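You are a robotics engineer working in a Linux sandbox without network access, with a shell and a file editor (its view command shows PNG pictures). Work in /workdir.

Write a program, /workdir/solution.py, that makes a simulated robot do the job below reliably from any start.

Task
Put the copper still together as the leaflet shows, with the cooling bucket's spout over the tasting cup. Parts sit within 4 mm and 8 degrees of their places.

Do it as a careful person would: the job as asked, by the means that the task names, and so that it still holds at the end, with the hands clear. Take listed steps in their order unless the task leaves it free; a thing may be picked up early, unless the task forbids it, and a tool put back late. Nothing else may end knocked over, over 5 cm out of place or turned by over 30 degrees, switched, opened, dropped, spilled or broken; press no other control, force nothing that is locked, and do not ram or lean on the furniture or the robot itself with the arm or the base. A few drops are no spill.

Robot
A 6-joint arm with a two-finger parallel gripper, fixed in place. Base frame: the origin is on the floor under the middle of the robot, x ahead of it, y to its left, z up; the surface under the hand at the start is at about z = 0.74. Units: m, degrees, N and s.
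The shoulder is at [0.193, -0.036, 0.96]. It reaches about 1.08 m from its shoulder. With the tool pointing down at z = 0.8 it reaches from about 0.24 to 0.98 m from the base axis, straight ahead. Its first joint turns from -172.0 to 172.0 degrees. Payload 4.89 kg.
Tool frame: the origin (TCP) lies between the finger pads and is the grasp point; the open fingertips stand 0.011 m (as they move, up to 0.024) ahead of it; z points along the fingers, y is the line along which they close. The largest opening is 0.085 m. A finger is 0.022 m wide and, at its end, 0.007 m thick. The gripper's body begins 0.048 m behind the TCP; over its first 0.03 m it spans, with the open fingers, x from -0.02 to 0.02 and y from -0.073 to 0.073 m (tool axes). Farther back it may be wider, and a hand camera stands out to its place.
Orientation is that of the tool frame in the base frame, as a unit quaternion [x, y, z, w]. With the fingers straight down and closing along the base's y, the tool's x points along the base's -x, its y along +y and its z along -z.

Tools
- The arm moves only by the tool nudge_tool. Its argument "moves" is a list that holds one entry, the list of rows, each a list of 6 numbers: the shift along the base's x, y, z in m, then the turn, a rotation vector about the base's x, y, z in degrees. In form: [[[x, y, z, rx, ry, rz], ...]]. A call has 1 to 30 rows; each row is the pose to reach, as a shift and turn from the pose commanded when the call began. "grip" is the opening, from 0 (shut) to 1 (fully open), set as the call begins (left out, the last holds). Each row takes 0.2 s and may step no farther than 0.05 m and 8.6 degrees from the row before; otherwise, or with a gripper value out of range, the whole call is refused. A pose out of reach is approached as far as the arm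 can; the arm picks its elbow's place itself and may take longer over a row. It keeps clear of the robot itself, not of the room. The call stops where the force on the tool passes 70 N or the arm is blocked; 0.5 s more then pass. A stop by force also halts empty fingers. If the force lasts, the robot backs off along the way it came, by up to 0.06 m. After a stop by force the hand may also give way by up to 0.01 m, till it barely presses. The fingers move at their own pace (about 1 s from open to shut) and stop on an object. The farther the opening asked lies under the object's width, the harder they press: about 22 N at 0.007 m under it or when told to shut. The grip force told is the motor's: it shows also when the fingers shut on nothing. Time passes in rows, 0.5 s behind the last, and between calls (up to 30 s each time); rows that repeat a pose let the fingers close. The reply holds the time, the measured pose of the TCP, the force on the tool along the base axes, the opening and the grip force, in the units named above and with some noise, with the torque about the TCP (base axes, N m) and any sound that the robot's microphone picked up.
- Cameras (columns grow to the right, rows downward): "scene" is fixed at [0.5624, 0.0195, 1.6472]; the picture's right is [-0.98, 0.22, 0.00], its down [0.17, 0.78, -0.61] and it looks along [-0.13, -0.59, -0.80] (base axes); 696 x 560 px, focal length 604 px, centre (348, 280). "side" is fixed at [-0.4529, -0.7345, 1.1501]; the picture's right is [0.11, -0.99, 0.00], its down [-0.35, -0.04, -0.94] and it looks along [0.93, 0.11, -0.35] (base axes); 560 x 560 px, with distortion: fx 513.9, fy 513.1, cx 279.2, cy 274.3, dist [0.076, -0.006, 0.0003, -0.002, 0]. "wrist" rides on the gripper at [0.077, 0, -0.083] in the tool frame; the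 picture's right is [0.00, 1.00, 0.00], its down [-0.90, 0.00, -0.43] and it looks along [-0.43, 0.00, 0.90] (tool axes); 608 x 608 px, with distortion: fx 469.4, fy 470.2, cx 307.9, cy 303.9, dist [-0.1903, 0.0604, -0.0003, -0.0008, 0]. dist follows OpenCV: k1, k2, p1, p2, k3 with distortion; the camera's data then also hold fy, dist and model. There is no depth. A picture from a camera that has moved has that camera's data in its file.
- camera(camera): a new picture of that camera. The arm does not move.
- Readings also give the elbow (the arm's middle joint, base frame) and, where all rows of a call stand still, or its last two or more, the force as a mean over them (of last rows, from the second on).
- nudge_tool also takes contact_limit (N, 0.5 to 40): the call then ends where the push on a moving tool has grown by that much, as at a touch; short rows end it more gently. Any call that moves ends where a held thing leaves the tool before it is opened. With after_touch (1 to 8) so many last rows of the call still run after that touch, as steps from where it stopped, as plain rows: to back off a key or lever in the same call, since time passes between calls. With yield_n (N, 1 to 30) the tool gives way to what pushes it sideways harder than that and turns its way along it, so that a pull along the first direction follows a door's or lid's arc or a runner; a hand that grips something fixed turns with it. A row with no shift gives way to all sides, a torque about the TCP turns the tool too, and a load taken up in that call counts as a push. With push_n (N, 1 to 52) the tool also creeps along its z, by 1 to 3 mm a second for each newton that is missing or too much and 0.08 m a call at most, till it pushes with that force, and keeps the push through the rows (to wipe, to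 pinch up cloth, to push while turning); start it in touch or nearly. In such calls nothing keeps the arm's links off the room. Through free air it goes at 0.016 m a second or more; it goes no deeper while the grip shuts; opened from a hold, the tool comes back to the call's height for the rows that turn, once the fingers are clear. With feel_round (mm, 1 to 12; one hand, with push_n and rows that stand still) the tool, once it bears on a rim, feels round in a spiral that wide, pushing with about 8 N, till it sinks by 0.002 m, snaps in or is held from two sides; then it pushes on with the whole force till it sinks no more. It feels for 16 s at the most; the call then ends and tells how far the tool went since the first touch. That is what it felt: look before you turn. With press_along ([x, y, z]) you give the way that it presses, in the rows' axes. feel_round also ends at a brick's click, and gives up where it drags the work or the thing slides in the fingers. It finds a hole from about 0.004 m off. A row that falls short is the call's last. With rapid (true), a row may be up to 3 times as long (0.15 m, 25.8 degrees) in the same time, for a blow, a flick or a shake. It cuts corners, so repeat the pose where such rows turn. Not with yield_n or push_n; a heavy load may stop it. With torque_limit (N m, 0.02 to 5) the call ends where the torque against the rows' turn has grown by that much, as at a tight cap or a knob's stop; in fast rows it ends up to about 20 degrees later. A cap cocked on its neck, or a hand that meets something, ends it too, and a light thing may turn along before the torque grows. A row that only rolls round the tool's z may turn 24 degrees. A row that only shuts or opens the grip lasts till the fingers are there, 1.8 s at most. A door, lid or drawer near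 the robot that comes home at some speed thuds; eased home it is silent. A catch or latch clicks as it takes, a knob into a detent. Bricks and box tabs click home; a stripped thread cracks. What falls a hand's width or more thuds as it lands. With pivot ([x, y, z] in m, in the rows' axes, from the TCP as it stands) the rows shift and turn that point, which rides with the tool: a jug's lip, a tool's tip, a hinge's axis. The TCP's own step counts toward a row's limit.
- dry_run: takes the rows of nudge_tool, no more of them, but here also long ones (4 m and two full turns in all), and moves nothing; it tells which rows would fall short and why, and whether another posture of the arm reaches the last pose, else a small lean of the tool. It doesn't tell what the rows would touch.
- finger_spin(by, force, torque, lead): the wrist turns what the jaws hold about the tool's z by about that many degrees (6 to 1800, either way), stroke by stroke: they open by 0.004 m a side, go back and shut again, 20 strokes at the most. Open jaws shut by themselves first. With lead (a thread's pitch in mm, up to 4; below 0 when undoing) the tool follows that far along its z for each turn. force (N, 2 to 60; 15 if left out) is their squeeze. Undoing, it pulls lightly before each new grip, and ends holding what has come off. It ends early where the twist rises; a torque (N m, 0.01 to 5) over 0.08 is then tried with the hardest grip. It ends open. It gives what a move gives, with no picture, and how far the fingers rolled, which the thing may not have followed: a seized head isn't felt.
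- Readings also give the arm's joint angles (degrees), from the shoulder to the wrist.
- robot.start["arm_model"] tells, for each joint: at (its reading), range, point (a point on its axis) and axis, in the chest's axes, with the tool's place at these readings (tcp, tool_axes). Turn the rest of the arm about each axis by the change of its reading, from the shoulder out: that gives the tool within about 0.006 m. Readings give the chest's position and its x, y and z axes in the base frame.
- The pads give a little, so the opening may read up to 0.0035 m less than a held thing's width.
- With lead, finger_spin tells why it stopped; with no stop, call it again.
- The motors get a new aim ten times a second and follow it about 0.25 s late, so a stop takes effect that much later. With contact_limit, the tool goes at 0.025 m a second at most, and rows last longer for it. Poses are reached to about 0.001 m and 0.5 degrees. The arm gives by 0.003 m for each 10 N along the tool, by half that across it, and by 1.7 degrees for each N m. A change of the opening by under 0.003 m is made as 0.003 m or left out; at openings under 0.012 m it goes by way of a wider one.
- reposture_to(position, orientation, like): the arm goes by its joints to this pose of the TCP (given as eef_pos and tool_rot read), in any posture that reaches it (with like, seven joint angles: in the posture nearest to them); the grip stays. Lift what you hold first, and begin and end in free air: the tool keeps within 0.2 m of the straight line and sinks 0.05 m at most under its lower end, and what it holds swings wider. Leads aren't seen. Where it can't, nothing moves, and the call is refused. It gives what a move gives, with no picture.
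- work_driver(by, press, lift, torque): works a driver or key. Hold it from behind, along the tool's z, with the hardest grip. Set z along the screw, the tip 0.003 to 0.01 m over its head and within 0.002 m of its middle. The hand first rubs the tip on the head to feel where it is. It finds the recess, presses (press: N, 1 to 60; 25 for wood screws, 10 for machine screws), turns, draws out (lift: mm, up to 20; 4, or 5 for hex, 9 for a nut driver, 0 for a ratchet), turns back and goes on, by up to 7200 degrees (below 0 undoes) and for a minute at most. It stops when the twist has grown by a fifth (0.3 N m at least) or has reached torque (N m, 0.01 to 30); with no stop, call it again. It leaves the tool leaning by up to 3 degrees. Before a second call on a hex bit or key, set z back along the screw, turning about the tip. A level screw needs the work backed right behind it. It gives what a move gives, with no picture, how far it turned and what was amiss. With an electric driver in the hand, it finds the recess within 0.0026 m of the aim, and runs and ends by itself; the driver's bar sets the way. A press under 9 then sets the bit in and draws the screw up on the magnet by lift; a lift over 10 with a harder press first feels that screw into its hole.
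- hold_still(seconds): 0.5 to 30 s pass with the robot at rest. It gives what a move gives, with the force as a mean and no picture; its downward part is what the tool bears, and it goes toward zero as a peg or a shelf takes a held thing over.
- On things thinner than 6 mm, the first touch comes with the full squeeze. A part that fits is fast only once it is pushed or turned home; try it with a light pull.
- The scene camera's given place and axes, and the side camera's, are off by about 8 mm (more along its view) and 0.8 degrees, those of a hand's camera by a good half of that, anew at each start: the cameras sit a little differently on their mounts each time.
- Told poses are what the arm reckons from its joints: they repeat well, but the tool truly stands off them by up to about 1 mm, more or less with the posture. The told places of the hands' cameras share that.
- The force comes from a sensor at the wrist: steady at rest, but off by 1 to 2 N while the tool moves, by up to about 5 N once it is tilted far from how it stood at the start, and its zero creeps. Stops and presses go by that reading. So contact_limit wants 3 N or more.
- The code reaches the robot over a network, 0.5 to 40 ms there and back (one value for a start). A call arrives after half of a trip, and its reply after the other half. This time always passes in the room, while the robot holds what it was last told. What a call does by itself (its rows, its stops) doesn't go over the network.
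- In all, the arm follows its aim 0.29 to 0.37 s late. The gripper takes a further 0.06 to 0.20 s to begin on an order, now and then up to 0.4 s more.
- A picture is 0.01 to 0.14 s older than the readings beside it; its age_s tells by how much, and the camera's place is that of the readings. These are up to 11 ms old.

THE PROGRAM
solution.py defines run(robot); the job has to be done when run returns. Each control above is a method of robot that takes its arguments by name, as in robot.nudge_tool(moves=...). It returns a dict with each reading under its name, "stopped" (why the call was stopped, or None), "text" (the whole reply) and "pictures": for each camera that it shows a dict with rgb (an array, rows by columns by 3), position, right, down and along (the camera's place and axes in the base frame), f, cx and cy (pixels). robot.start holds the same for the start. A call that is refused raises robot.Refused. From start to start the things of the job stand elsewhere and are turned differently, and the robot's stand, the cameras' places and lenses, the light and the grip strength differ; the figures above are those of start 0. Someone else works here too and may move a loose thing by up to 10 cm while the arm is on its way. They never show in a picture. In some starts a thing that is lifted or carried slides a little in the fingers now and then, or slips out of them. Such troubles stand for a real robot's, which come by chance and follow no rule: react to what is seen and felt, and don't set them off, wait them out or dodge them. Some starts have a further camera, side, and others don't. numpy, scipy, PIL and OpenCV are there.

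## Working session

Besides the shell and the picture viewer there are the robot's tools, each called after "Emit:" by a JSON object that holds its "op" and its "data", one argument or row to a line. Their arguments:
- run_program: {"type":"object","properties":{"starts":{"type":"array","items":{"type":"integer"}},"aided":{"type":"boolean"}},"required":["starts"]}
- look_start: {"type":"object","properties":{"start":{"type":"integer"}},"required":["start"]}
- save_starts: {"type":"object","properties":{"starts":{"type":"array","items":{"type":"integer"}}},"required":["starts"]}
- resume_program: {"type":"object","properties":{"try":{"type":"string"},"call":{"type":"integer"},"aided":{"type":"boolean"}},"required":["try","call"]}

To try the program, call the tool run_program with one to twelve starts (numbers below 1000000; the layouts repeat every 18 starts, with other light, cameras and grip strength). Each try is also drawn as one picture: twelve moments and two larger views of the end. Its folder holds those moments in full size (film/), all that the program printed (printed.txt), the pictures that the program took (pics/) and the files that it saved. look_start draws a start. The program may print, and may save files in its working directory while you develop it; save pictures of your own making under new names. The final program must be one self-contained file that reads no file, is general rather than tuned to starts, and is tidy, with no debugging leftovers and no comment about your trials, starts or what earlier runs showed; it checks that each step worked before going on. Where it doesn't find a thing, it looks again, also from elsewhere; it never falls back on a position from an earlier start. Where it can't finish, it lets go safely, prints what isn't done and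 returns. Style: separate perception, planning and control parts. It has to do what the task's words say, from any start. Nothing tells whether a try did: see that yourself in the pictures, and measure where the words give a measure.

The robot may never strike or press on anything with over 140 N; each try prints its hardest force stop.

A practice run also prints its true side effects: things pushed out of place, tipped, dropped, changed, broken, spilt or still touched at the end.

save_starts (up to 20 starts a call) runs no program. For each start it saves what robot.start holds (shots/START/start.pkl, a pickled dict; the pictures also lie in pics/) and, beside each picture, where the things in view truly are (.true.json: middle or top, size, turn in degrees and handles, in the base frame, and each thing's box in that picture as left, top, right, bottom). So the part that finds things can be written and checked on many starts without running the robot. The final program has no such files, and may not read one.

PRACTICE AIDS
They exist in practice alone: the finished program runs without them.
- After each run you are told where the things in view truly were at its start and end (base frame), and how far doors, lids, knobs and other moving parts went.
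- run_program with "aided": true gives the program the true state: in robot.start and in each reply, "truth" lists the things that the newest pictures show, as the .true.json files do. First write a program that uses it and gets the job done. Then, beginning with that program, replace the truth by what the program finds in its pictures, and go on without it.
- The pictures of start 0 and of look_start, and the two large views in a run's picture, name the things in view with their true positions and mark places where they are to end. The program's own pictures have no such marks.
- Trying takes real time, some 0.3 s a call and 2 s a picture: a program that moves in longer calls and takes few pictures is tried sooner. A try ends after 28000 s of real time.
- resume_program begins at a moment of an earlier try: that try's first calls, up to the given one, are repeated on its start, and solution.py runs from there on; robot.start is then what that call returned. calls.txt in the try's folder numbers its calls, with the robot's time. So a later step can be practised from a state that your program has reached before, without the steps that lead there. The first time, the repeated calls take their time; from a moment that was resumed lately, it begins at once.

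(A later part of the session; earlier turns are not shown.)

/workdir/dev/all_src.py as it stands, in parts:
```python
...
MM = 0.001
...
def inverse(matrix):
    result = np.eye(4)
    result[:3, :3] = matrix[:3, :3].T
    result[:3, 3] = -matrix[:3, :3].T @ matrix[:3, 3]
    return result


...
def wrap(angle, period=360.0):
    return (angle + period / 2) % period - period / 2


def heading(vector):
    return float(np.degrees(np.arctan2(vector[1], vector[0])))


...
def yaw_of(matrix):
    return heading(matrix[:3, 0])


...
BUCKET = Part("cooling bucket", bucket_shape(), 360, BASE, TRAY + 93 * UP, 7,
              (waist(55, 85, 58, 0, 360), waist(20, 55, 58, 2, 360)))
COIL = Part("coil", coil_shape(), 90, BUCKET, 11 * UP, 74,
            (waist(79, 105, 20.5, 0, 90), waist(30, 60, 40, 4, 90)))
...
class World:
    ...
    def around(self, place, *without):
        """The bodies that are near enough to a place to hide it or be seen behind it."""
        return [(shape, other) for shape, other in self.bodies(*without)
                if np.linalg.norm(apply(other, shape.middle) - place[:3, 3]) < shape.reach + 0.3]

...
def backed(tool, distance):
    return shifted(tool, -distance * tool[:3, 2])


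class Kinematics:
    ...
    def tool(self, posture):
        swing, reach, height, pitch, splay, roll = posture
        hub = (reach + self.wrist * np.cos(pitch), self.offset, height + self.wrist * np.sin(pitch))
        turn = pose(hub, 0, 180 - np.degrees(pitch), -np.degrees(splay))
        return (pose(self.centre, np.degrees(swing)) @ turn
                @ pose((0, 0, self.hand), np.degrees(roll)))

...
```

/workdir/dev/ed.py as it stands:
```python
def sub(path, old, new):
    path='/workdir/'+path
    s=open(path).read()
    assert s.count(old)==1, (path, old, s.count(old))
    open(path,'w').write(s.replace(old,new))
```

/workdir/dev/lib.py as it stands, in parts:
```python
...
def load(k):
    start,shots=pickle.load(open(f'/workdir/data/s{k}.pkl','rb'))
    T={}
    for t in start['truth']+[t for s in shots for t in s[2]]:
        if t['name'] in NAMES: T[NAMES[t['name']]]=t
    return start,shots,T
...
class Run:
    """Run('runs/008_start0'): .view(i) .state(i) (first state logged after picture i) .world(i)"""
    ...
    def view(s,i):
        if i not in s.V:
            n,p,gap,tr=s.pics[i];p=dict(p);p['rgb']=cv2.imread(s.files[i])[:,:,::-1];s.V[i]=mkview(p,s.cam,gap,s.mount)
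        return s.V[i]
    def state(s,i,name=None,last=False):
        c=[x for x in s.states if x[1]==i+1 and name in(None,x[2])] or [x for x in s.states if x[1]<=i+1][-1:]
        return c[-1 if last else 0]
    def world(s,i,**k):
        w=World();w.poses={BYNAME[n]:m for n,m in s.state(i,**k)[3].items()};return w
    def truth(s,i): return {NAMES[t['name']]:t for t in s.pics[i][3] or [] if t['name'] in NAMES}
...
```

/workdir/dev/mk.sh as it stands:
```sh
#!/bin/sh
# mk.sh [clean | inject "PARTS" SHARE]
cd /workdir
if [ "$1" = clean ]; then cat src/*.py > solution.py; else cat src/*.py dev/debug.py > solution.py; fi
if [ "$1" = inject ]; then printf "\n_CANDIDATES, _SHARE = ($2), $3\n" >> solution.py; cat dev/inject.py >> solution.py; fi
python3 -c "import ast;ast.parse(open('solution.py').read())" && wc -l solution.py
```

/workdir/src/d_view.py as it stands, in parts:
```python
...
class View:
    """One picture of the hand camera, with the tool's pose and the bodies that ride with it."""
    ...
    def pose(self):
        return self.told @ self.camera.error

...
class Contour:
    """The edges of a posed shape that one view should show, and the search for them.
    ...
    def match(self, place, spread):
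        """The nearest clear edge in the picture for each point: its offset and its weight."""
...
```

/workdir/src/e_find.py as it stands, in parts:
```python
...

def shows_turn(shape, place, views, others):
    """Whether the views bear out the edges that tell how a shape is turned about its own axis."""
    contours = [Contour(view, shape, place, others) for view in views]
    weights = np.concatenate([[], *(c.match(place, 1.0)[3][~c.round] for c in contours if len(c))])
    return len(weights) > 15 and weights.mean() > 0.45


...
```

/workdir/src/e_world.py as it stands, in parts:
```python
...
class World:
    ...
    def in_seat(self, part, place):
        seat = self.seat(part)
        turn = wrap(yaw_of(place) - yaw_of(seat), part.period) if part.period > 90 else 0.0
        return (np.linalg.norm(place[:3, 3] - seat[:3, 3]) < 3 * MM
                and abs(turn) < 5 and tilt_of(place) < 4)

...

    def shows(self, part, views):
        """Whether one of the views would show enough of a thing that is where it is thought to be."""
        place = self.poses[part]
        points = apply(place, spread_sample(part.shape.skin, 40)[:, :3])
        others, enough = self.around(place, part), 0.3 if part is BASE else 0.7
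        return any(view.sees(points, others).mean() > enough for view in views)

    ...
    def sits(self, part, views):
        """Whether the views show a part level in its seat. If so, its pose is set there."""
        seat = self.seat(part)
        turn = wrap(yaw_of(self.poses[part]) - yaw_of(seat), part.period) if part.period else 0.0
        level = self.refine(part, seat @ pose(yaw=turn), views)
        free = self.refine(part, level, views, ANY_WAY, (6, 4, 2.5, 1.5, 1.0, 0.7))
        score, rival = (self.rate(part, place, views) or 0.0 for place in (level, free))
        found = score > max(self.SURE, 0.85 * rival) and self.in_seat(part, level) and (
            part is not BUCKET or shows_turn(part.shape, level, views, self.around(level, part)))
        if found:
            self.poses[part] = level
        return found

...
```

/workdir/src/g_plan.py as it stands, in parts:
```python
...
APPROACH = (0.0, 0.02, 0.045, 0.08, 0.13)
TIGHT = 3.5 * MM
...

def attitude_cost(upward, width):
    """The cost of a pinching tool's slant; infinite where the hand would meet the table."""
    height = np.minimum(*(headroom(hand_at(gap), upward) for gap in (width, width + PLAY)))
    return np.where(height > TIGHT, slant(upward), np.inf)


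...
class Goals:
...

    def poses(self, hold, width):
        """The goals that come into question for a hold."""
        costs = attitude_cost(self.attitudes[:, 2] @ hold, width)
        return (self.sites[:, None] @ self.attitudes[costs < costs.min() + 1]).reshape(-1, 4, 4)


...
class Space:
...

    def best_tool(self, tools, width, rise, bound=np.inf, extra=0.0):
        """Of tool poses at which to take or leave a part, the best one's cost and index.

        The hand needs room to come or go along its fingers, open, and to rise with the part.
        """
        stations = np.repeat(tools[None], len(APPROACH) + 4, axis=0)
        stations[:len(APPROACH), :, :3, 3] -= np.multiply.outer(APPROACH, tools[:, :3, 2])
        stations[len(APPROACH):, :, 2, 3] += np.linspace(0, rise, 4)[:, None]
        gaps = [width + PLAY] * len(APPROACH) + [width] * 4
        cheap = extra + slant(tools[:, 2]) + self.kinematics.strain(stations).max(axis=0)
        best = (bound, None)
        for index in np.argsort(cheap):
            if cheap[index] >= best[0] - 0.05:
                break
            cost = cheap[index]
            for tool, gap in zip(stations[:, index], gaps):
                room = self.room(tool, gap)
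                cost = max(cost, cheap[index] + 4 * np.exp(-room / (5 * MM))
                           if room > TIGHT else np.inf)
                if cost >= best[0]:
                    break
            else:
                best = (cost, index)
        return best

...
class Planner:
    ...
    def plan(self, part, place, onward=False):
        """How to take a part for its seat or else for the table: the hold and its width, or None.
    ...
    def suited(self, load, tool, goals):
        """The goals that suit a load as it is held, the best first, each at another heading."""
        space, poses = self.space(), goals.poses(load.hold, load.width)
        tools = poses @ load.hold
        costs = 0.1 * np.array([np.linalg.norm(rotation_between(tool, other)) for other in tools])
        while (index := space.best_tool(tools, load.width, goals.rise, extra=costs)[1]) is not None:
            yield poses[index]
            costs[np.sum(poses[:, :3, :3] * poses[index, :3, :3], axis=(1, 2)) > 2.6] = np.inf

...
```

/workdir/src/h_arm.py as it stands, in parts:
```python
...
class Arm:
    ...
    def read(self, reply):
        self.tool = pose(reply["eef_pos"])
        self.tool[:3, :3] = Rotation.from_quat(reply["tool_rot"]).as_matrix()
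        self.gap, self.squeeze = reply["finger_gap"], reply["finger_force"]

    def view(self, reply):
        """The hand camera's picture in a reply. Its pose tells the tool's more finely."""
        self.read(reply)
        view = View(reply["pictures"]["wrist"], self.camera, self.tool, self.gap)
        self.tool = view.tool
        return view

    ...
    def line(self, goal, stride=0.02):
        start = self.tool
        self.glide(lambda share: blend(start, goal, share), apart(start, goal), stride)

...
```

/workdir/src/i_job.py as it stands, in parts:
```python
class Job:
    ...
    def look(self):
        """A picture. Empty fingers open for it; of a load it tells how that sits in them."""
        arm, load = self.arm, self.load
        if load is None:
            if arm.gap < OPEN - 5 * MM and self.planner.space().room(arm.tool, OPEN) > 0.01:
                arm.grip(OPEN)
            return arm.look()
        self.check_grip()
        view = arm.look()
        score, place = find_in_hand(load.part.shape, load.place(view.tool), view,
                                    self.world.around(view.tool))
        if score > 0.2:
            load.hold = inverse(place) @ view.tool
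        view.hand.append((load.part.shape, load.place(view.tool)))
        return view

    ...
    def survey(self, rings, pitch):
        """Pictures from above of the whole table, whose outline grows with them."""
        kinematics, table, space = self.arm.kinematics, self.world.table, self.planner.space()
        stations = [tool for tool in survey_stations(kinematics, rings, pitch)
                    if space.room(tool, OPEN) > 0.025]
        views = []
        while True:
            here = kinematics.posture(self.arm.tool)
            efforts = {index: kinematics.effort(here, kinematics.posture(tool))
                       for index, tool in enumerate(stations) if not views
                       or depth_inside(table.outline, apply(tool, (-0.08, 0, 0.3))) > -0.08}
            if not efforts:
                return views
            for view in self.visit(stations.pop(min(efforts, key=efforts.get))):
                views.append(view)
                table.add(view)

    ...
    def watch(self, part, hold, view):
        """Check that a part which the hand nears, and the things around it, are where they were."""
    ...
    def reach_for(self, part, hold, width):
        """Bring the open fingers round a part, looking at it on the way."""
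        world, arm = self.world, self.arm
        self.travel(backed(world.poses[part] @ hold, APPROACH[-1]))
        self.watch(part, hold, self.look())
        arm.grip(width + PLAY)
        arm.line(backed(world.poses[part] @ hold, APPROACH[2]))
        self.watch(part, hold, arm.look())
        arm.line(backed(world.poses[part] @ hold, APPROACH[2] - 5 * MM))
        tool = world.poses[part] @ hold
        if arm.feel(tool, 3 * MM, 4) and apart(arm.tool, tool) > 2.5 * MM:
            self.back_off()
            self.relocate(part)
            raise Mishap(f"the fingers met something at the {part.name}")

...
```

```bash
cd /workdir && cat > dev/q4.py <<'EOF'
exec(open('/workdir/dev/lib.py').read())
def clear(shape, place, views, others):
    contours = [Contour(view, shape, place, others) for view in views]
    weights = np.concatenate([[], *(c.match(place, 1.0)[3][~c.round] for c in contours if len(c))])
    return weights.sum()/(len(weights)+5)
for d in sorted(glob.glob('runs/020*')+glob.glob('runs/019*')):
    R=Run(d);L=open(d+'/log.txt').read().split('\n')
    i0=[i for i,l in enumerate(L) if 'reach_for coil' in l]
    if not i0: continue
    cams=[int(l.split()[-1]) for l in L[i0[0]:] if '   cam ' in l][:4]
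    o=d[5:]
    for i in cams:
        st=R.state(i);w=R.world(i);v=R.view(i);T=R.truth(i).get('coil')
        if T is None: continue
        if st[4]: pl=v.tool@inverse(st[4][1]);oth=w.around(v.tool)
        elif COIL in w.poses: pl=w.poses[COIL];oth=w.around(pl,COIL)
        else: continue
        t=time.time();A=np.arange(-45,45,5);S=np.array([clear(COIL.shape,pl@pose(yaw=a),[v],oth) for a in A]);a=A[S.argmax()]
        o+=f" | {'H' if st[4] else 'T'} e0 {wrap(yaw_of(pl)-T['yaw'],90):.0f} e {wrap(yaw_of(pl)+a-T['yaw'],90):.0f} {S.max():.2f}/{S[np.abs(wrap(A-a,90))>12].max():.2f}"
    print(o,f'{time.time()-t:.1f}s',flush=True)
EOF
python3 dev/q4.py
```

```text
019_start16 | T e0 0 e 0 0.54/0.24 | T e0 0 e 0 0.54/0.23 | H e0 3 e 3 0.46/0.29 | H e0 2 e 2 0.43/0.25 0.1s
019_start17 | T e0 -0 e 10 0.27/0.19 | T e0 -0 e -0 0.53/0.27 | H e0 -0 e -0 0.46/0.33 | H e0 1 e 1 0.47/0.30 0.1s
019_start18 | T e0 -0 e 5 0.36/0.19 | T e0 0 e 0 0.48/0.19 | H e0 -0 e -0 0.40/0.26 0.1s
019_start19 | T e0 -1 e -1 0.47/0.38 | T e0 -0 e -0 0.52/0.29 | H e0 -1 e -1 0.44/0.30 | H e0 -0 e -0 0.43/0.25 0.1s
019_start21 | T e0 0 e 0 0.55/0.29 | T e0 0 e 0 0.62/0.30 | H e0 0 e 35 0.36/0.35 | H e0 0 e 35 0.36/0.29 0.1s
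019_start22 | T e0 0 e 0 0.43/0.20 | T e0 0 e 0 0.51/0.21 | H e0 -1 e -1 0.41/0.24 | H e0 0 e 0 0.38/0.28 0.1s
020_start15 | T e0 -0 e -0 0.52/0.25 | T e0 -0 e -0 0.51/0.26 | H e0 1 e 1 0.40/0.25 | H e0 1 e 1 0.31/0.26 0.1s
020_start20 | T e0 0 e -5 0.29/0.20 | T e0 -0 e -0 0.55/0.26 | H e0 -0 e -0 0.39/0.33 | H e0 -0 e -0 0.35/0.33 0.1s
020_start22 | T e0 21 e 1 0.51/0.18 | T e0 21 e 1 0.52/0.24 | H e0 20 e 0 0.45/0.29 | H e0 20 e 0 0.39/0.27 0.1s
020_start24 | T e0 -0 e 5 0.33/0.20 | T e0 -1 e -1 0.53/0.29 | H e0 -1 e -1 0.38/0.32 | H e0 -1 e -1 0.41/0.30 0.1s
020_start25 | T e0 -0 e 5 0.40/0.27 | T e0 -1 e -1 0.53/0.25 | H e0 -0 e -0 0.42/0.27 | H e0 1 e 1 0.36/0.26 0.1s
020_start26 | T e0 0 e 0 0.61/0.23 | T e0 1 e 1 0.53/0.24 | H e0 -1 e -1 0.41/0.34 | H e0 -0 e -0 0.33/0.30 0.1s
020_start27 | T e0 0 e 0 0.49/0.30 | T e0 -0 e -0 0.49/0.25 | H e0 0 e 0 0.40/0.26 | H e0 2 e 2 0.41/0.30 0.1s
020_start28 | T e0 0 e 0 0.55/0.26 | T e0 -0 e -0 0.50/0.28 | H e0 1 e 1 0.33/0.31 | H e0 -0 e -0 0.35/0.32 0.1s
020_start29 | T e0 -21 e -1 0.58/0.20 | T e0 -18 e 2 0.45/0.27 | H e0 -17 e 3 0.42/0.30 | H e0 -17 e 3 0.36/0.30 0.1s
```

```bash
cd /workdir && cat > /tmp/e2.py <<'EOF'
exec(open('/workdir/dev/ed.py').read())
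sub('src/e_find.py','''def shows_turn(shape, place, views, others):
    """Whether the views bear out the edges that tell how a shape is turned about its own axis."""
''','''def turn_support(shape, place, views, others):
    """How well the views bear out the edges that tell how a shape is turned about its own axis."""
''')
sub('src/e_find.py','    return len(weights) > 15 and weights.mean() > 0.45\n','    return weights.mean() if len(weights) > 15 else 0.0\n')
sub('src/e_world.py','''        found = score > max(self.SURE, 0.85 * rival) and self.in_seat(part, level) and (
            part is not BUCKET or shows_turn(part.shape, level, views, self.around(level, part)))
''','''        found = score > max(self.SURE, 0.85 * rival) and self.in_seat(part, level)
        if found and part is BUCKET:
            found = turn_support(part.shape, level, views, self.around(level, part)) > 0.45
''')
sub('src/e_world.py','''    def shows(self, part, views):''','''    def spin(self, part, views):
        """Set a part's turn about its own axis to the one that the views bear out best."""
        place, others = self.poses[part], self.around(self.poses[part], part)
        self.poses[part] = max((place @ pose(yaw=angle) for angle in range(0, part.period, 3)),
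                               key=lambda turned: turn_support(part.shape, turned, views, others))

    def shows(self, part, views):''')
sub('src/i_job.py','''        self.watch(part, hold, arm.look())
        arm.line(backed(world.poses[part] @ hold, APPROACH[2] - 5 * MM))
        tool = world.poses[part] @ hold
''','''        view = arm.look()
        self.watch(part, hold, view)
        tool = world.poses[part] @ hold
        if part is COIL:
            world.spin(part, [view])
        arm.line(backed(tool, APPROACH[2] - 5 * MM))
''')
sub('src/g_plan.py','''def attitude_cost(upward, width):''','''def attitude_cost(upward, width, margin=TIGHT):''')
sub('src/g_plan.py','np.where(height > TIGHT, slant','np.where(height > margin, slant')
sub('src/g_plan.py','''    def poses(self, hold, width):
        """The goals that come into question for a hold."""
        costs = attitude_cost(self.attitudes[:, 2] @ hold, width)
''','''    def poses(self, hold, width, margin=TIGHT):
        """The goals that come into question for a hold."""
        costs = attitude_cost(self.attitudes[:, 2] @ hold, width, margin)
''')
sub('src/g_plan.py','def best_tool(self, tools, width, rise, bound=np.inf, extra=0.0):','def best_tool(self, tools, width, rise, bound=np.inf, extra=0.0, margin=TIGHT):')
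sub('src/g_plan.py','if room > TIGHT else np.inf)','if room > margin else np.inf)')
sub('src/g_plan.py','''        """The goals that suit a load as it is held, the best first, each at another heading."""
        space, poses = self.space(), goals.poses(load.hold, load.width)
''','''        """The goals that suit a load as it is held, the best first, each at another heading.

        The hold is never quite the planned one, so less room will do than in the plan.
        """
        space, poses = self.space(), goals.poses(load.hold, load.width, TIGHT / 3)
''')
sub('src/g_plan.py','''        while (index := space.best_tool(tools, load.width, goals.rise, extra=costs)[1]) is not None:
            yield poses[index]
''','''        while True:
            _, index = space.best_tool(tools, load.width, goals.rise, extra=costs, margin=TIGHT / 3)
            if index is None:
                return
            yield poses[index]
''')
EOF
python3 /tmp/e2.py && sh dev/mk.sh
```

```text
2383 solution.py
```

Emit:
{"op": "run_program", "data": {
  "starts": [23,30,31,32,33,34,35],
  "aided": true
}}

```text
start 23: the program ran to its end; ended at 5 s after 3 calls; force stops 0; side effects: none; picture: runs/021_start23/film.png
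truly, at the start (base frame, m): still base middle [0.607, -0.003, 0.79], turned -168.0 degrees; spirit burner middle [0.701, 0.174, 0.754], turned -99.0 degrees; wick holder middle [0.828, -0.091, 0.754], turned -13.0 degrees; tasting cup middle [0.649, -0.159, 0.76], turned 100.0 degrees; iron trivet middle [0.6, 0.277, 0.775], turned -85.0 degrees; copper boiler middle [0.8, 0.288, 0.79], turned -107.0 degrees; copper dome middle [0.636, 0.5, 0.778], turned 16.0 degrees; cooling bucket middle [0.546, -0.197, 0.782], turned -146.0 degrees; copper coil middle [0.557, -0.345, 0.792], turned -171.0 degrees; swan neck pipe middle [0.785, -0.23, 0.792], turned -82.0 degrees; thermometer middle [0.684, -0.477, 0.755], turned -22.0 degrees
truly, at the end (base frame, m): still base middle [0.607, -0.003, 0.79], turned -168.0 degrees; spirit burner middle [0.701, 0.174, 0.754], turned -99.0 degrees; wick holder middle [0.828, -0.091, 0.754], turned -13.0 degrees; tasting cup middle [0.649, -0.159, 0.76], turned 100.0 degrees; iron trivet middle [0.6, 0.277, 0.775], turned -85.0 degrees; copper boiler middle [0.8, 0.288, 0.79], turned -107.0 degrees; copper dome middle [0.636, 0.5, 0.778], turned 16.0 degrees; cooling bucket middle [0.546, -0.197, 0.782], turned -146.0 degrees; copper coil middle [0.557, -0.345, 0.792], turned -171.0 degrees; swan neck pipe middle [0.785, -0.23, 0.792], turned -82.0 degrees; thermometer middle [0.684, -0.477, 0.755], turned -22.0 degrees
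Stopped: 'eef_pos'.
Not in place: spirit burner, tasting cup, wick holder, trivet, boiler, dome, cooling bucket, coil, swan neck, thermometer.

start 30: the program ran to its end; ended at 8 s after 3 calls; force stops 0; side effects: none; picture: runs/021_start30/film.png
truly, at the start (base frame, m): still base middle [0.546, -0.297, 0.79], turned -38.0 degrees; spirit burner middle [0.928, -0.222, 0.754], turned -48.0 degrees; wick holder middle [0.702, -0.51, 0.754], turned -52.0 degrees; tasting cup middle [0.443, -0.394, 0.76], turned -34.0 degrees; iron trivet middle [0.718, -0.16, 0.775], turned -129.0 degrees; copper boiler middle [0.882, -0.386, 0.79], turned -37.0 degrees; copper dome middle [1.055, -0.105, 0.778], turned 123.0 degrees; cooling bucket middle [0.368, -0.614, 0.782], turned 142.0 degrees; copper coil middle [0.359, -0.759, 0.792], turned -143.0 degrees; swan neck pipe middle [0.562, -0.611, 0.792], turned -137.0 degrees; thermometer middle [0.537, -0.697, 0.755], turned -37.0 degrees; pipe stand middle [0.529, -0.642, 0.769], turned -137.0 degrees
truly, at the end (base frame, m): still base middle [0.546, -0.297, 0.79], turned -38.0 degrees; spirit burner middle [0.928, -0.222, 0.754], turned -48.0 degrees; wick holder middle [0.702, -0.51, 0.754], turned -52.0 degrees; tasting cup middle [0.443, -0.394, 0.76], turned -34.0 degrees; iron trivet middle [0.718, -0.16, 0.775], turned -129.0 degrees; copper boiler middle [0.882, -0.386, 0.79], turned -37.0 degrees; copper dome middle [1.055, -0.105, 0.778], turned 123.0 degrees; cooling bucket middle [0.368, -0.614, 0.782], turned 142.0 degrees; copper coil middle [0.359, -0.759, 0.792], turned -143.0 degrees; swan neck pipe middle [0.562, -0.611, 0.792], turned -137.0 degrees; thermometer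 middle [0.537, -0.697, 0.755], turned -37.0 degrees
Stopped: 'eef_pos'.
Not in place: spirit burner, tasting cup, wick holder, trivet, boiler, dome, cooling bucket, coil, swan neck, thermometer.

start 31: the program ran to its end; ended at 5 s after 3 calls; force stops 0; side effects: none; picture: runs/021_start31/film.png
truly, at the start (base frame, m): still base middle [0.512, -0.289, 0.79], turned 139.0 degrees; spirit burner middle [0.717, -0.1, 0.754], turned -157.0 degrees; wick holder middle [0.467, -0.442, 0.754], turned 63.0 degrees; tasting cup middle [0.404, -0.421, 0.76], turned -163.0 degrees; iron trivet middle [0.735, -0.251, 0.775], turned 81.0 degrees; copper boiler middle [0.96, -0.381, 0.79], turned -61.0 degrees; copper dome middle [0.629, -0.171, 0.778], turned 132.0 degrees; cooling bucket middle [0.303, -0.31, 0.782], turned -156.0 degrees; copper coil middle [0.607, -0.507, 0.792], turned -28.0 degrees; swan neck pipe middle [0.482, -0.594, 0.792], turned -131.0 degrees; thermometer middle [0.471, -0.714, 0.755], turned 140.0 degrees
truly, at the end (base frame, m): still base middle [0.512, -0.289, 0.79], turned 139.0 degrees; spirit burner middle [0.717, -0.1, 0.754], turned -157.0 degrees; wick holder middle [0.467, -0.442, 0.754], turned 63.0 degrees; tasting cup middle [0.404, -0.421, 0.76], turned -163.0 degrees; iron trivet middle [0.735, -0.251, 0.775], turned 81.0 degrees; copper boiler middle [0.96, -0.381, 0.79], turned -61.0 degrees; copper dome middle [0.629, -0.171, 0.778], turned 132.0 degrees; cooling bucket middle [0.303, -0.31, 0.782], turned -156.0 degrees; copper coil middle [0.607, -0.507, 0.792], turned -28.0 degrees; swan neck pipe middle [0.482, -0.594, 0.792], turned -131.0 degrees; thermometer middle [0.471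, -0.714, 0.755], turned 140.0 degrees
Stopped: 'eef_pos'.
Not in place: spirit burner, tasting cup, wick holder, trivet, boiler, dome, cooling bucket, coil, swan neck, thermometer.

start 32: the program ran to its end; ended at 6 s after 3 calls; force stops 0; side effects: none; picture: runs/021_start32/film.png
truly, at the start (base frame, m): still base middle [0.53, -0.357, 0.79], turned 147.0 degrees; spirit burner middle [0.733, -0.027, 0.754], turned 130.0 degrees; wick holder middle [0.318, -0.639, 0.754], turned 57.0 degrees; tasting cup middle [0.426, -0.469, 0.76], turned -98.0 degrees; iron trivet middle [0.587, -0.152, 0.775], turned -144.0 degrees; copper boiler middle [0.803, -0.305, 0.79], turned 151.0 degrees; copper dome middle [0.978, -0.235, 0.778], turned 103.0 degrees; cooling bucket middle [0.73, -0.482, 0.782], turned 117.0 degrees; copper coil middle [0.387, -0.577, 0.792], turned 29.0 degrees; swan neck pipe middle [0.465, -0.644, 0.792], turned -131.0 degrees; thermometer middle [0.356, -0.45, 0.755], turned 19.0 degrees
truly, at the end (base frame, m): still base middle [0.53, -0.357, 0.79], turned 147.0 degrees; spirit burner middle [0.733, -0.027, 0.754], turned 130.0 degrees; wick holder middle [0.318, -0.639, 0.754], turned 57.0 degrees; tasting cup middle [0.426, -0.469, 0.76], turned -98.0 degrees; iron trivet middle [0.587, -0.152, 0.775], turned -144.0 degrees; copper boiler middle [0.803, -0.305, 0.79], turned 151.0 degrees; copper dome middle [0.978, -0.235, 0.778], turned 103.0 degrees; cooling bucket middle [0.73, -0.482, 0.782], turned 117.0 degrees; copper coil middle [0.387, -0.577, 0.792], turned 29.0 degrees; swan neck pipe middle [0.465, -0.644, 0.792], turned -131.0 degrees; thermometer middle [0.356, -0.45, 0.755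], turned 19.0 degrees
Stopped: 'eef_pos'.
Not in place: spirit burner, tasting cup, wick holder, trivet, boiler, dome, cooling bucket, coil, swan neck, thermometer.

start 33: the program ran to its end; ended at 6 s after 3 calls; force stops 0; side effects: none; picture: runs/021_start33/film.png
truly, at the start (base frame, m): still base middle [0.521, -0.473, 0.79], turned 137.0 degrees; spirit burner middle [0.634, -0.045, 0.754], turned -57.0 degrees; wick holder middle [0.567, -0.689, 0.754], turned -22.0 degrees; tasting cup middle [0.271, -0.766, 0.76], turned 134.0 degrees; iron trivet middle [0.613, -0.247, 0.775], turned 6.0 degrees; copper boiler middle [0.72, -0.399, 0.79], turned 138.0 degrees; copper dome middle [0.857, -0.31, 0.778], turned 108.0 degrees; cooling bucket middle [0.357, -0.579, 0.782], turned -12.0 degrees; copper coil middle [0.181, -0.534, 0.792], turned -89.0 degrees; swan neck pipe middle [0.463, -0.768, 0.792], turned -139.0 degrees; thermometer middle [0.354, -0.739, 0.755], turned 138.0 degrees
truly, at the end (base frame, m): still base middle [0.521, -0.473, 0.79], turned 137.0 degrees; spirit burner middle [0.634, -0.045, 0.754], turned -57.0 degrees; wick holder middle [0.567, -0.689, 0.754], turned -22.0 degrees; tasting cup middle [0.271, -0.766, 0.76], turned 134.0 degrees; iron trivet middle [0.613, -0.247, 0.775], turned 6.0 degrees; copper boiler middle [0.72, -0.399, 0.79], turned 138.0 degrees; copper dome middle [0.857, -0.31, 0.778], turned 108.0 degrees; cooling bucket middle [0.357, -0.579, 0.782], turned -12.0 degrees; copper coil middle [0.181, -0.534, 0.792], turned -89.0 degrees; swan neck pipe middle [0.463, -0.768, 0.792], turned -139.0 degrees; thermometer middle [0.354, -0.739, 0.755], turned 138.0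 degrees
Stopped: 'eef_pos'.
Not in place: spirit burner, tasting cup, wick holder, trivet, boiler, dome, cooling bucket, coil, swan neck, thermometer.

start 34: the program ran to its end; ended at 6 s after 3 calls; force stops 0; side effects: none; picture: runs/021_start34/film.png
truly, at the start (base frame, m): still base middle [0.549, -0.386, 0.79], turned -36.0 degrees; spirit burner middle [0.904, -0.076, 0.754], turned -179.0 degrees; wick holder middle [0.365, -0.851, 0.754], turned 25.0 degrees; tasting cup middle [0.245, -0.811, 0.76], turned 120.0 degrees; iron trivet middle [0.725, -0.161, 0.775], turned 143.0 degrees; copper boiler middle [0.909, -0.297, 0.79], turned -70.0 degrees; copper dome middle [0.999, -0.153, 0.778], turned -158.0 degrees; cooling bucket middle [0.449, -0.611, 0.782], turned 154.0 degrees; copper coil middle [0.338, -0.461, 0.792], turned 70.0 degrees; swan neck pipe middle [0.505, -0.684, 0.792], turned -137.0 degrees; thermometer middle [0.614, -0.581, 0.755], turned -79.0 degrees; pipe stand middle [0.472, -0.715, 0.769], turned -137.0 degrees
truly, at the end (base frame, m): still base middle [0.549, -0.386, 0.79], turned -36.0 degrees; spirit burner middle [0.904, -0.076, 0.754], turned -179.0 degrees; wick holder middle [0.365, -0.851, 0.754], turned 25.0 degrees; tasting cup middle [0.245, -0.811, 0.76], turned 120.0 degrees; iron trivet middle [0.725, -0.161, 0.775], turned 143.0 degrees; copper boiler middle [0.909, -0.297, 0.79], turned -70.0 degrees; copper dome middle [0.999, -0.153, 0.778], turned -158.0 degrees; cooling bucket middle [0.449, -0.611, 0.782], turned 154.0 degrees; copper coil middle [0.338, -0.461, 0.792], turned 70.0 degrees; swan neck pipe middle [0.505, -0.684, 0.792], turned -137.0 degrees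; thermometer middle [0.614, -0.581, 0.755], turned -79.0 degrees
Stopped: 'eef_pos'.
Not in place: spirit burner, tasting cup, wick holder, trivet, boiler, dome, cooling bucket, coil, swan neck, thermometer.

start 35: the program ran to its end; ended at 9 s after 3 calls; force stops 0; side effects: none; picture: runs/021_start35/film.png
truly, at the start (base frame, m): still base middle [0.31, -0.399, 0.79], turned 138.0 degrees; spirit burner middle [0.403, -0.672, 0.754], turned -121.0 degrees; wick holder middle [0.383, -0.762, 0.754], turned -6.0 degrees; tasting cup middle [0.009, -0.67, 0.76], turned 149.0 degrees; iron trivet middle [0.538, -0.385, 0.775], turned 130.0 degrees; copper boiler middle [0.631, -0.548, 0.79], turned -31.0 degrees; copper dome middle [0.782, -0.518, 0.778], turned 87.0 degrees; cooling bucket middle [0.145, -0.637, 0.782], turned -108.0 degrees; copper coil middle [0.272, -0.583, 0.792], turned 77.0 degrees; swan neck pipe middle [0.289, -0.804, 0.792], turned -129.0 degrees; thermometer middle [0.063, -0.868, 0.755], turned -85.0 degrees
truly, at the end (base frame, m): still base middle [0.31, -0.399, 0.79], turned 138.0 degrees; spirit burner middle [0.403, -0.672, 0.754], turned -121.0 degrees; wick holder middle [0.383, -0.762, 0.754], turned -6.0 degrees; tasting cup middle [0.009, -0.67, 0.76], turned 149.0 degrees; iron trivet middle [0.538, -0.385, 0.775], turned 130.0 degrees; copper boiler middle [0.631, -0.548, 0.79], turned -31.0 degrees; copper dome middle [0.782, -0.518, 0.778], turned 87.0 degrees; cooling bucket middle [0.145, -0.637, 0.782], turned -108.0 degrees; copper coil middle [0.272, -0.583, 0.792], turned 77.0 degrees; swan neck pipe middle [0.289, -0.804, 0.792], turned -129.0 degrees; thermometer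 middle [0.063, -0.868, 0.755], turned -85.0 degrees
Stopped: 'eef_pos'.
Not in place: spirit burner, tasting cup, wick holder, trivet, boiler, dome, cooling bucket, coil, swan neck, thermometer.
```

```bash
cd /workdir && cat > /tmp/e3.py <<'EOF'
exec(open('/workdir/dev/ed.py').read())
sub('src/h_arm.py','''        self.read(reply)
        view = View(reply["pictures"]''','''        view = View(reply["pictures"]''')
EOF
python3 /tmp/e3.py && sh dev/mk.sh && rm -rf runs/021_*
```

```text
2382 solution.py
```

Emit:
{"op": "run_program", "data": {
  "starts": [23],
  "aided": true
}}

```text
start 23: the program ran to its end; ended at 794 s after 353 calls; force stops 0; side effects: none; picture: runs/022_start23/film.png
truly, at the start (base frame, m): still base middle [0.607, -0.003, 0.79], turned -168.0 degrees; spirit burner middle [0.701, 0.174, 0.754], turned -99.0 degrees; wick holder middle [0.828, -0.091, 0.754], turned -13.0 degrees; tasting cup middle [0.649, -0.159, 0.76], turned 100.0 degrees; iron trivet middle [0.6, 0.277, 0.775], turned -85.0 degrees; copper boiler middle [0.8, 0.288, 0.79], turned -107.0 degrees; copper dome middle [0.636, 0.5, 0.778], turned 16.0 degrees; cooling bucket middle [0.546, -0.197, 0.782], turned -146.0 degrees; copper coil middle [0.557, -0.345, 0.792], turned -171.0 degrees; swan neck pipe middle [0.785, -0.23, 0.792], turned -82.0 degrees; thermometer middle [0.684, -0.477, 0.755], turned -22.0 degrees
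truly, at the end (base frame, m): still base middle [0.607, -0.003, 0.79], turned -168.0 degrees; spirit burner middle [0.672, 0.0, 0.774], turned -122.0 degrees; wick holder middle [0.672, 0.0, 0.792], turned -8.0 degrees; tasting cup middle [0.519, 0.026, 0.78], turned 43.0 degrees; iron trivet middle [0.676, 0.0, 0.795], turned -48.0 degrees; copper boiler middle [0.673, -0.002, 0.872], turned -107.0 degrees; copper dome middle [0.672, -0.001, 0.946], turned 14.0 degrees; cooling bucket middle [0.527, -0.015, 0.875], turned -168.0 degrees; copper coil middle [0.53, -0.031, 0.896], turned -169.0 degrees; swan neck pipe middle [0.601, -0.017, 0.975], turned -168.0 degrees; thermometer middle [0.672, -0.001, 1.009], turned 8.0 degrees
The still is assembled.
```

Emit:
{"op": "run_program", "data": {
  "starts": [30,31,32,33,34,35],
  "aided": true
}}

```text
start 30: the program ran to its end; ended at 828 s after 356 calls; force stops 0; side effects: none; picture: runs/023_start30/film.png
truly, at the start (base frame, m): still base middle [0.546, -0.297, 0.79], turned -38.0 degrees; spirit burner middle [0.928, -0.222, 0.754], turned -48.0 degrees; wick holder middle [0.702, -0.51, 0.754], turned -52.0 degrees; tasting cup middle [0.443, -0.394, 0.76], turned -34.0 degrees; iron trivet middle [0.718, -0.16, 0.775], turned -129.0 degrees; copper boiler middle [0.882, -0.386, 0.79], turned -37.0 degrees; copper dome middle [1.055, -0.105, 0.778], turned 123.0 degrees; cooling bucket middle [0.368, -0.614, 0.782], turned 142.0 degrees; copper coil middle [0.359, -0.759, 0.792], turned -143.0 degrees; swan neck pipe middle [0.562, -0.611, 0.792], turned -137.0 degrees; thermometer middle [0.537, -0.697, 0.755], turned -37.0 degrees; pipe stand middle [0.529, -0.642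, 0.769], turned -137.0 degrees
truly, at the end (base frame, m): still base middle [0.546, -0.297, 0.79], turned -38.0 degrees; spirit burner middle [0.502, -0.247, 0.774], turned -50.0 degrees; wick holder middle [0.502, -0.248, 0.792], turned -49.0 degrees; tasting cup middle [0.58, -0.383, 0.78], turned -103.0 degrees; iron trivet middle [0.502, -0.251, 0.795], turned -158.0 degrees; copper boiler middle [0.502, -0.248, 0.872], turned -44.0 degrees; copper dome middle [0.501, -0.248, 0.946], turned 87.0 degrees; cooling bucket middle [0.606, -0.349, 0.875], turned -38.0 degrees; copper coil middle [0.615, -0.337, 0.896], turned -128.0 degrees; swan neck pipe middle [0.558, -0.293, 0.975], turned -38.0 degrees; thermometer middle [0.501, -0.249, 1.009], turned -43.0 degrees
truly, parts that move: fourth cream game bead slides from 0 (shut) to 228 (open) mm: 0 at the start, 0 to 0 on the way, 0 at the end; third cream game bead slides from 0 (shut) to 228 (open) mm: 0 at the start, 0 to 0 on the way, 0 at the end; second cream game bead slides from 0 (shut) to 228 (open) mm: 0 at the start, 0 to 0 on the way, 0 at the end
Step 8: something has been moved.
Step 8: something has been moved.
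The still is assembled.

start 31: the program ran to its end; ended at 778 s after 343 calls; force stops 0; side effects: none; picture: runs/023_start31/film.png
truly, at the start (base frame, m): still base middle [0.512, -0.289, 0.79], turned 139.0 degrees; spirit burner middle [0.717, -0.1, 0.754], turned -157.0 degrees; wick holder middle [0.467, -0.442, 0.754], turned 63.0 degrees; tasting cup middle [0.404, -0.421, 0.76], turned -163.0 degrees; iron trivet middle [0.735, -0.251, 0.775], turned 81.0 degrees; copper boiler middle [0.96, -0.381, 0.79], turned -61.0 degrees; copper dome middle [0.629, -0.171, 0.778], turned 132.0 degrees; cooling bucket middle [0.303, -0.31, 0.782], turned -156.0 degrees; copper coil middle [0.607, -0.507, 0.792], turned -28.0 degrees; swan neck pipe middle [0.482, -0.594, 0.792], turned -131.0 degrees; thermometer middle [0.471, -0.714, 0.755], turned 140.0 degrees
truly, at the end (base frame, m): still base middle [0.512, -0.289, 0.79], turned 139.0 degrees; spirit burner middle [0.553, -0.341, 0.774], turned -159.0 degrees; wick holder middle [0.553, -0.34, 0.792], turned 71.0 degrees; tasting cup middle [0.483, -0.201, 0.78], turned 129.0 degrees; iron trivet middle [0.551, -0.337, 0.795], turned 19.0 degrees; copper boiler middle [0.553, -0.341, 0.872], turned -77.0 degrees; copper dome middle [0.553, -0.341, 0.946], turned 135.0 degrees; cooling bucket middle [0.454, -0.232, 0.875], turned 139.0 degrees; copper coil middle [0.444, -0.245, 0.896], turned -43.0 degrees; swan neck pipe middle [0.499, -0.293, 0.975], turned 138.0 degrees; thermometer middle [0.552, -0.341, 1.009], turned 161.0 degrees
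truly, parts that move: fifth cream game bead slides from 0 (shut) to 228 (open) mm: 0 at the start, 0 to 0 on the way, 0 at the end; fourth cream game bead slides from 0 (shut) to 228 (open) mm: 0 at the start, 0 to 0 on the way, 0 at the end; third red game bead slides from 0 (shut) to 228 (open) mm: 0 at the start, 0 to 0 on the way, 0 at the end
The still is assembled.

start 32: the program ran to its end; ended at 872 s after 384 calls; force stops 0; side effects: none; picture: runs/023_start32/film.png
truly, at the start (base frame, m): still base middle [0.53, -0.357, 0.79], turned 147.0 degrees; spirit burner middle [0.733, -0.027, 0.754], turned 130.0 degrees; wick holder middle [0.318, -0.639, 0.754], turned 57.0 degrees; tasting cup middle [0.426, -0.469, 0.76], turned -98.0 degrees; iron trivet middle [0.587, -0.152, 0.775], turned -144.0 degrees; copper boiler middle [0.803, -0.305, 0.79], turned 151.0 degrees; copper dome middle [0.978, -0.235, 0.778], turned 103.0 degrees; cooling bucket middle [0.73, -0.482, 0.782], turned 117.0 degrees; copper coil middle [0.387, -0.577, 0.792], turned 29.0 degrees; swan neck pipe middle [0.465, -0.644, 0.792], turned -131.0 degrees; thermometer middle [0.356, -0.45, 0.755], turned 19.0 degrees
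truly, at the end (base frame, m): still base middle [0.53, -0.357, 0.79], turned 147.0 degrees; spirit burner middle [0.578, -0.403, 0.774], turned 113.0 degrees; wick holder middle [0.578, -0.402, 0.792], turned 67.0 degrees; tasting cup middle [0.488, -0.275, 0.78], turned -161.0 degrees; iron trivet middle [0.576, -0.406, 0.795], turned 147.0 degrees; copper boiler middle [0.577, -0.403, 0.872], turned 145.0 degrees; copper dome middle [0.578, -0.403, 0.946], turned 95.0 degrees; cooling bucket middle [0.465, -0.31, 0.875], turned 147.0 degrees; copper coil middle [0.456, -0.324, 0.896], turned 57.0 degrees; swan neck pipe middle [0.518, -0.364, 0.975], turned 147.0 degrees; thermometer middle [0.578, -0.402, 1.009], turned 49.0 degrees
truly, parts that move: sixth red game bead slides from 0 (shut) to 228 (open) mm: 0 at the start, 0 to 0 on the way, 0 at the end; fifth red game bead slides from 0 (shut) to 228 (open) mm: 0 at the start, 0 to 0 on the way, 0 at the end; fourth red game bead slides from 0 (shut) to 228 (open) mm: 0 at the start, 0 to 0 on the way, 0 at the end
Step 1: the spirit burner is not in the fingers.
Step 8: something has been moved.
The still is assembled.

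start 33: the program ran to its end; ended at 737 s after 342 calls; force stops 0; side effects: none; picture: runs/023_start33/film.png
truly, at the start (base frame, m): still base middle [0.521, -0.473, 0.79], turned 137.0 degrees; spirit burner middle [0.634, -0.045, 0.754], turned -57.0 degrees; wick holder middle [0.567, -0.689, 0.754], turned -22.0 degrees; tasting cup middle [0.271, -0.766, 0.76], turned 134.0 degrees; iron trivet middle [0.613, -0.247, 0.775], turned 6.0 degrees; copper boiler middle [0.72, -0.399, 0.79], turned 138.0 degrees; copper dome middle [0.857, -0.31, 0.778], turned 108.0 degrees; cooling bucket middle [0.357, -0.579, 0.782], turned -12.0 degrees; copper coil middle [0.181, -0.534, 0.792], turned -89.0 degrees; swan neck pipe middle [0.463, -0.768, 0.792], turned -139.0 degrees; thermometer middle [0.354, -0.739, 0.755], turned 138.0 degrees
truly, at the end (base frame, m): still base middle [0.521, -0.473, 0.79], turned 137.0 degrees; spirit burner middle [0.56, -0.526, 0.774], turned -46.0 degrees; wick holder middle [0.56, -0.527, 0.792], turned -27.0 degrees; tasting cup middle [0.494, -0.385, 0.78], turned 86.0 degrees; iron trivet middle [0.559, -0.522, 0.795], turned 17.0 degrees; copper boiler middle [0.56, -0.526, 0.872], turned 138.0 degrees; copper dome middle [0.561, -0.526, 0.946], turned 112.0 degrees; cooling bucket middle [0.466, -0.416, 0.875], turned 137.0 degrees; copper coil middle [0.455, -0.427, 0.896], turned -44.0 degrees; swan neck pipe middle [0.509, -0.477, 0.975], turned 137.0 degrees; thermometer middle [0.561, -0.526, 1.009], turned 151.0 degrees
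truly, parts that move: sixth red game bead slides from 0 (shut) to 228 (open) mm: 0 at the start, 0 to 0 on the way, 0 at the end; fifth cream game bead slides from 0 (shut) to 228 (open) mm: 0 at the start, 0 to 0 on the way, 0 at the end; fifth red game bead slides from 0 (shut) to 228 (open) mm: 0 at the start, 0 to 0 on the way, 0 at the end
The still is assembled.

start 34: the program ran to its end; ended at 781 s after 350 calls; force stops 0; side effects: none; picture: runs/023_start34/film.png
truly, at the start (base frame, m): still base middle [0.549, -0.386, 0.79], turned -36.0 degrees; spirit burner middle [0.904, -0.076, 0.754], turned -179.0 degrees; wick holder middle [0.365, -0.851, 0.754], turned 25.0 degrees; tasting cup middle [0.245, -0.811, 0.76], turned 120.0 degrees; iron trivet middle [0.725, -0.161, 0.775], turned 143.0 degrees; copper boiler middle [0.909, -0.297, 0.79], turned -70.0 degrees; copper dome middle [0.999, -0.153, 0.778], turned -158.0 degrees; cooling bucket middle [0.449, -0.611, 0.782], turned 154.0 degrees; copper coil middle [0.338, -0.461, 0.792], turned 70.0 degrees; swan neck pipe middle [0.505, -0.684, 0.792], turned -137.0 degrees; thermometer middle [0.614, -0.581, 0.755], turned -79.0 degrees; pipe stand middle [0.472, -0.715, 0.769], turned -137.0 degrees
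truly, at the end (base frame, m): still base middle [0.549, -0.386, 0.79], turned -36.0 degrees; spirit burner middle [0.504, -0.337, 0.774], turned -170.0 degrees; wick holder middle [0.504, -0.338, 0.792], turned 22.0 degrees; tasting cup middle [0.587, -0.47, 0.78], turned 78.0 degrees; iron trivet middle [0.5, -0.338, 0.795], turned 84.0 degrees; copper boiler middle [0.505, -0.338, 0.872], turned -80.0 degrees; copper dome middle [0.505, -0.338, 0.946], turned 174.0 degrees; cooling bucket middle [0.611, -0.436, 0.875], turned -36.0 degrees; copper coil middle [0.621, -0.424, 0.896], turned 55.0 degrees; swan neck pipe middle [0.562, -0.381, 0.975], turned -36.0 degrees; thermometer middle [0.504, -0.339, 1.009], turned -31.0 degrees
truly, parts that move: fifth red game bead slides from 0 (shut) to 228 (open) mm: 0 at the start, 0 to 0 on the way, 0 at the end; sixth cream game bead slides from 0 (shut) to 228 (open) mm: 0 at the start, 0 to 0 on the way, 0 at the end; fourth red game bead slides from 0 (shut) to 228 (open) mm: 0 at the start, 0 to 0 on the way, 0 at the end; fifth cream game bead slides from 0 (shut) to 228 (open) mm: 0 at the start, 0 to 0 on the way, 0 at the end
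The still is assembled.

start 35: the program ran to its end; ended at 781 s after 344 calls; force stops 0; side effects: none; picture: runs/023_start35/film.png
truly, at the start (base frame, m): still base middle [0.31, -0.399, 0.79], turned 138.0 degrees; spirit burner middle [0.403, -0.672, 0.754], turned -121.0 degrees; wick holder middle [0.383, -0.762, 0.754], turned -6.0 degrees; tasting cup middle [0.009, -0.67, 0.76], turned 149.0 degrees; iron trivet middle [0.538, -0.385, 0.775], turned 130.0 degrees; copper boiler middle [0.631, -0.548, 0.79], turned -31.0 degrees; copper dome middle [0.782, -0.518, 0.778], turned 87.0 degrees; cooling bucket middle [0.145, -0.637, 0.782], turned -108.0 degrees; copper coil middle [0.272, -0.583, 0.792], turned 77.0 degrees; swan neck pipe middle [0.289, -0.804, 0.792], turned -129.0 degrees; thermometer middle [0.063, -0.868, 0.755], turned -85.0 degrees
truly, at the end (base frame, m): still base middle [0.31, -0.399, 0.79], turned 138.0 degrees; spirit burner middle [0.35, -0.451, 0.774], turned -126.0 degrees; wick holder middle [0.35, -0.452, 0.792], turned -5.0 degrees; tasting cup middle [0.28, -0.311, 0.78], turned 161.0 degrees; iron trivet middle [0.347, -0.454, 0.795], turned 138.0 degrees; copper boiler middle [0.349, -0.451, 0.872], turned -34.0 degrees; copper dome middle [0.349, -0.451, 0.946], turned 82.0 degrees; cooling bucket middle [0.252, -0.343, 0.875], turned 138.0 degrees; copper coil middle [0.241, -0.354, 0.896], turned 49.0 degrees; swan neck pipe middle [0.295, -0.402, 0.975], turned 138.0 degrees; thermometer middle [0.348, -0.451, 1.009], turned -46.0 degrees
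truly, parts that move: sixth cream game bead slides from 0 (shut) to 228 (open) mm: 0 at the start, 0 to 0 on the way, 0 at the end; fifth cream game bead slides from 0 (shut) to 228 (open) mm: 0 at the start, 0 to 0 on the way, 0 at the end; fifth red game bead slides from 0 (shut) to 228 (open) mm: 0 at the start, 0 to 0 on the way, 0 at the end
The still is assembled.
```

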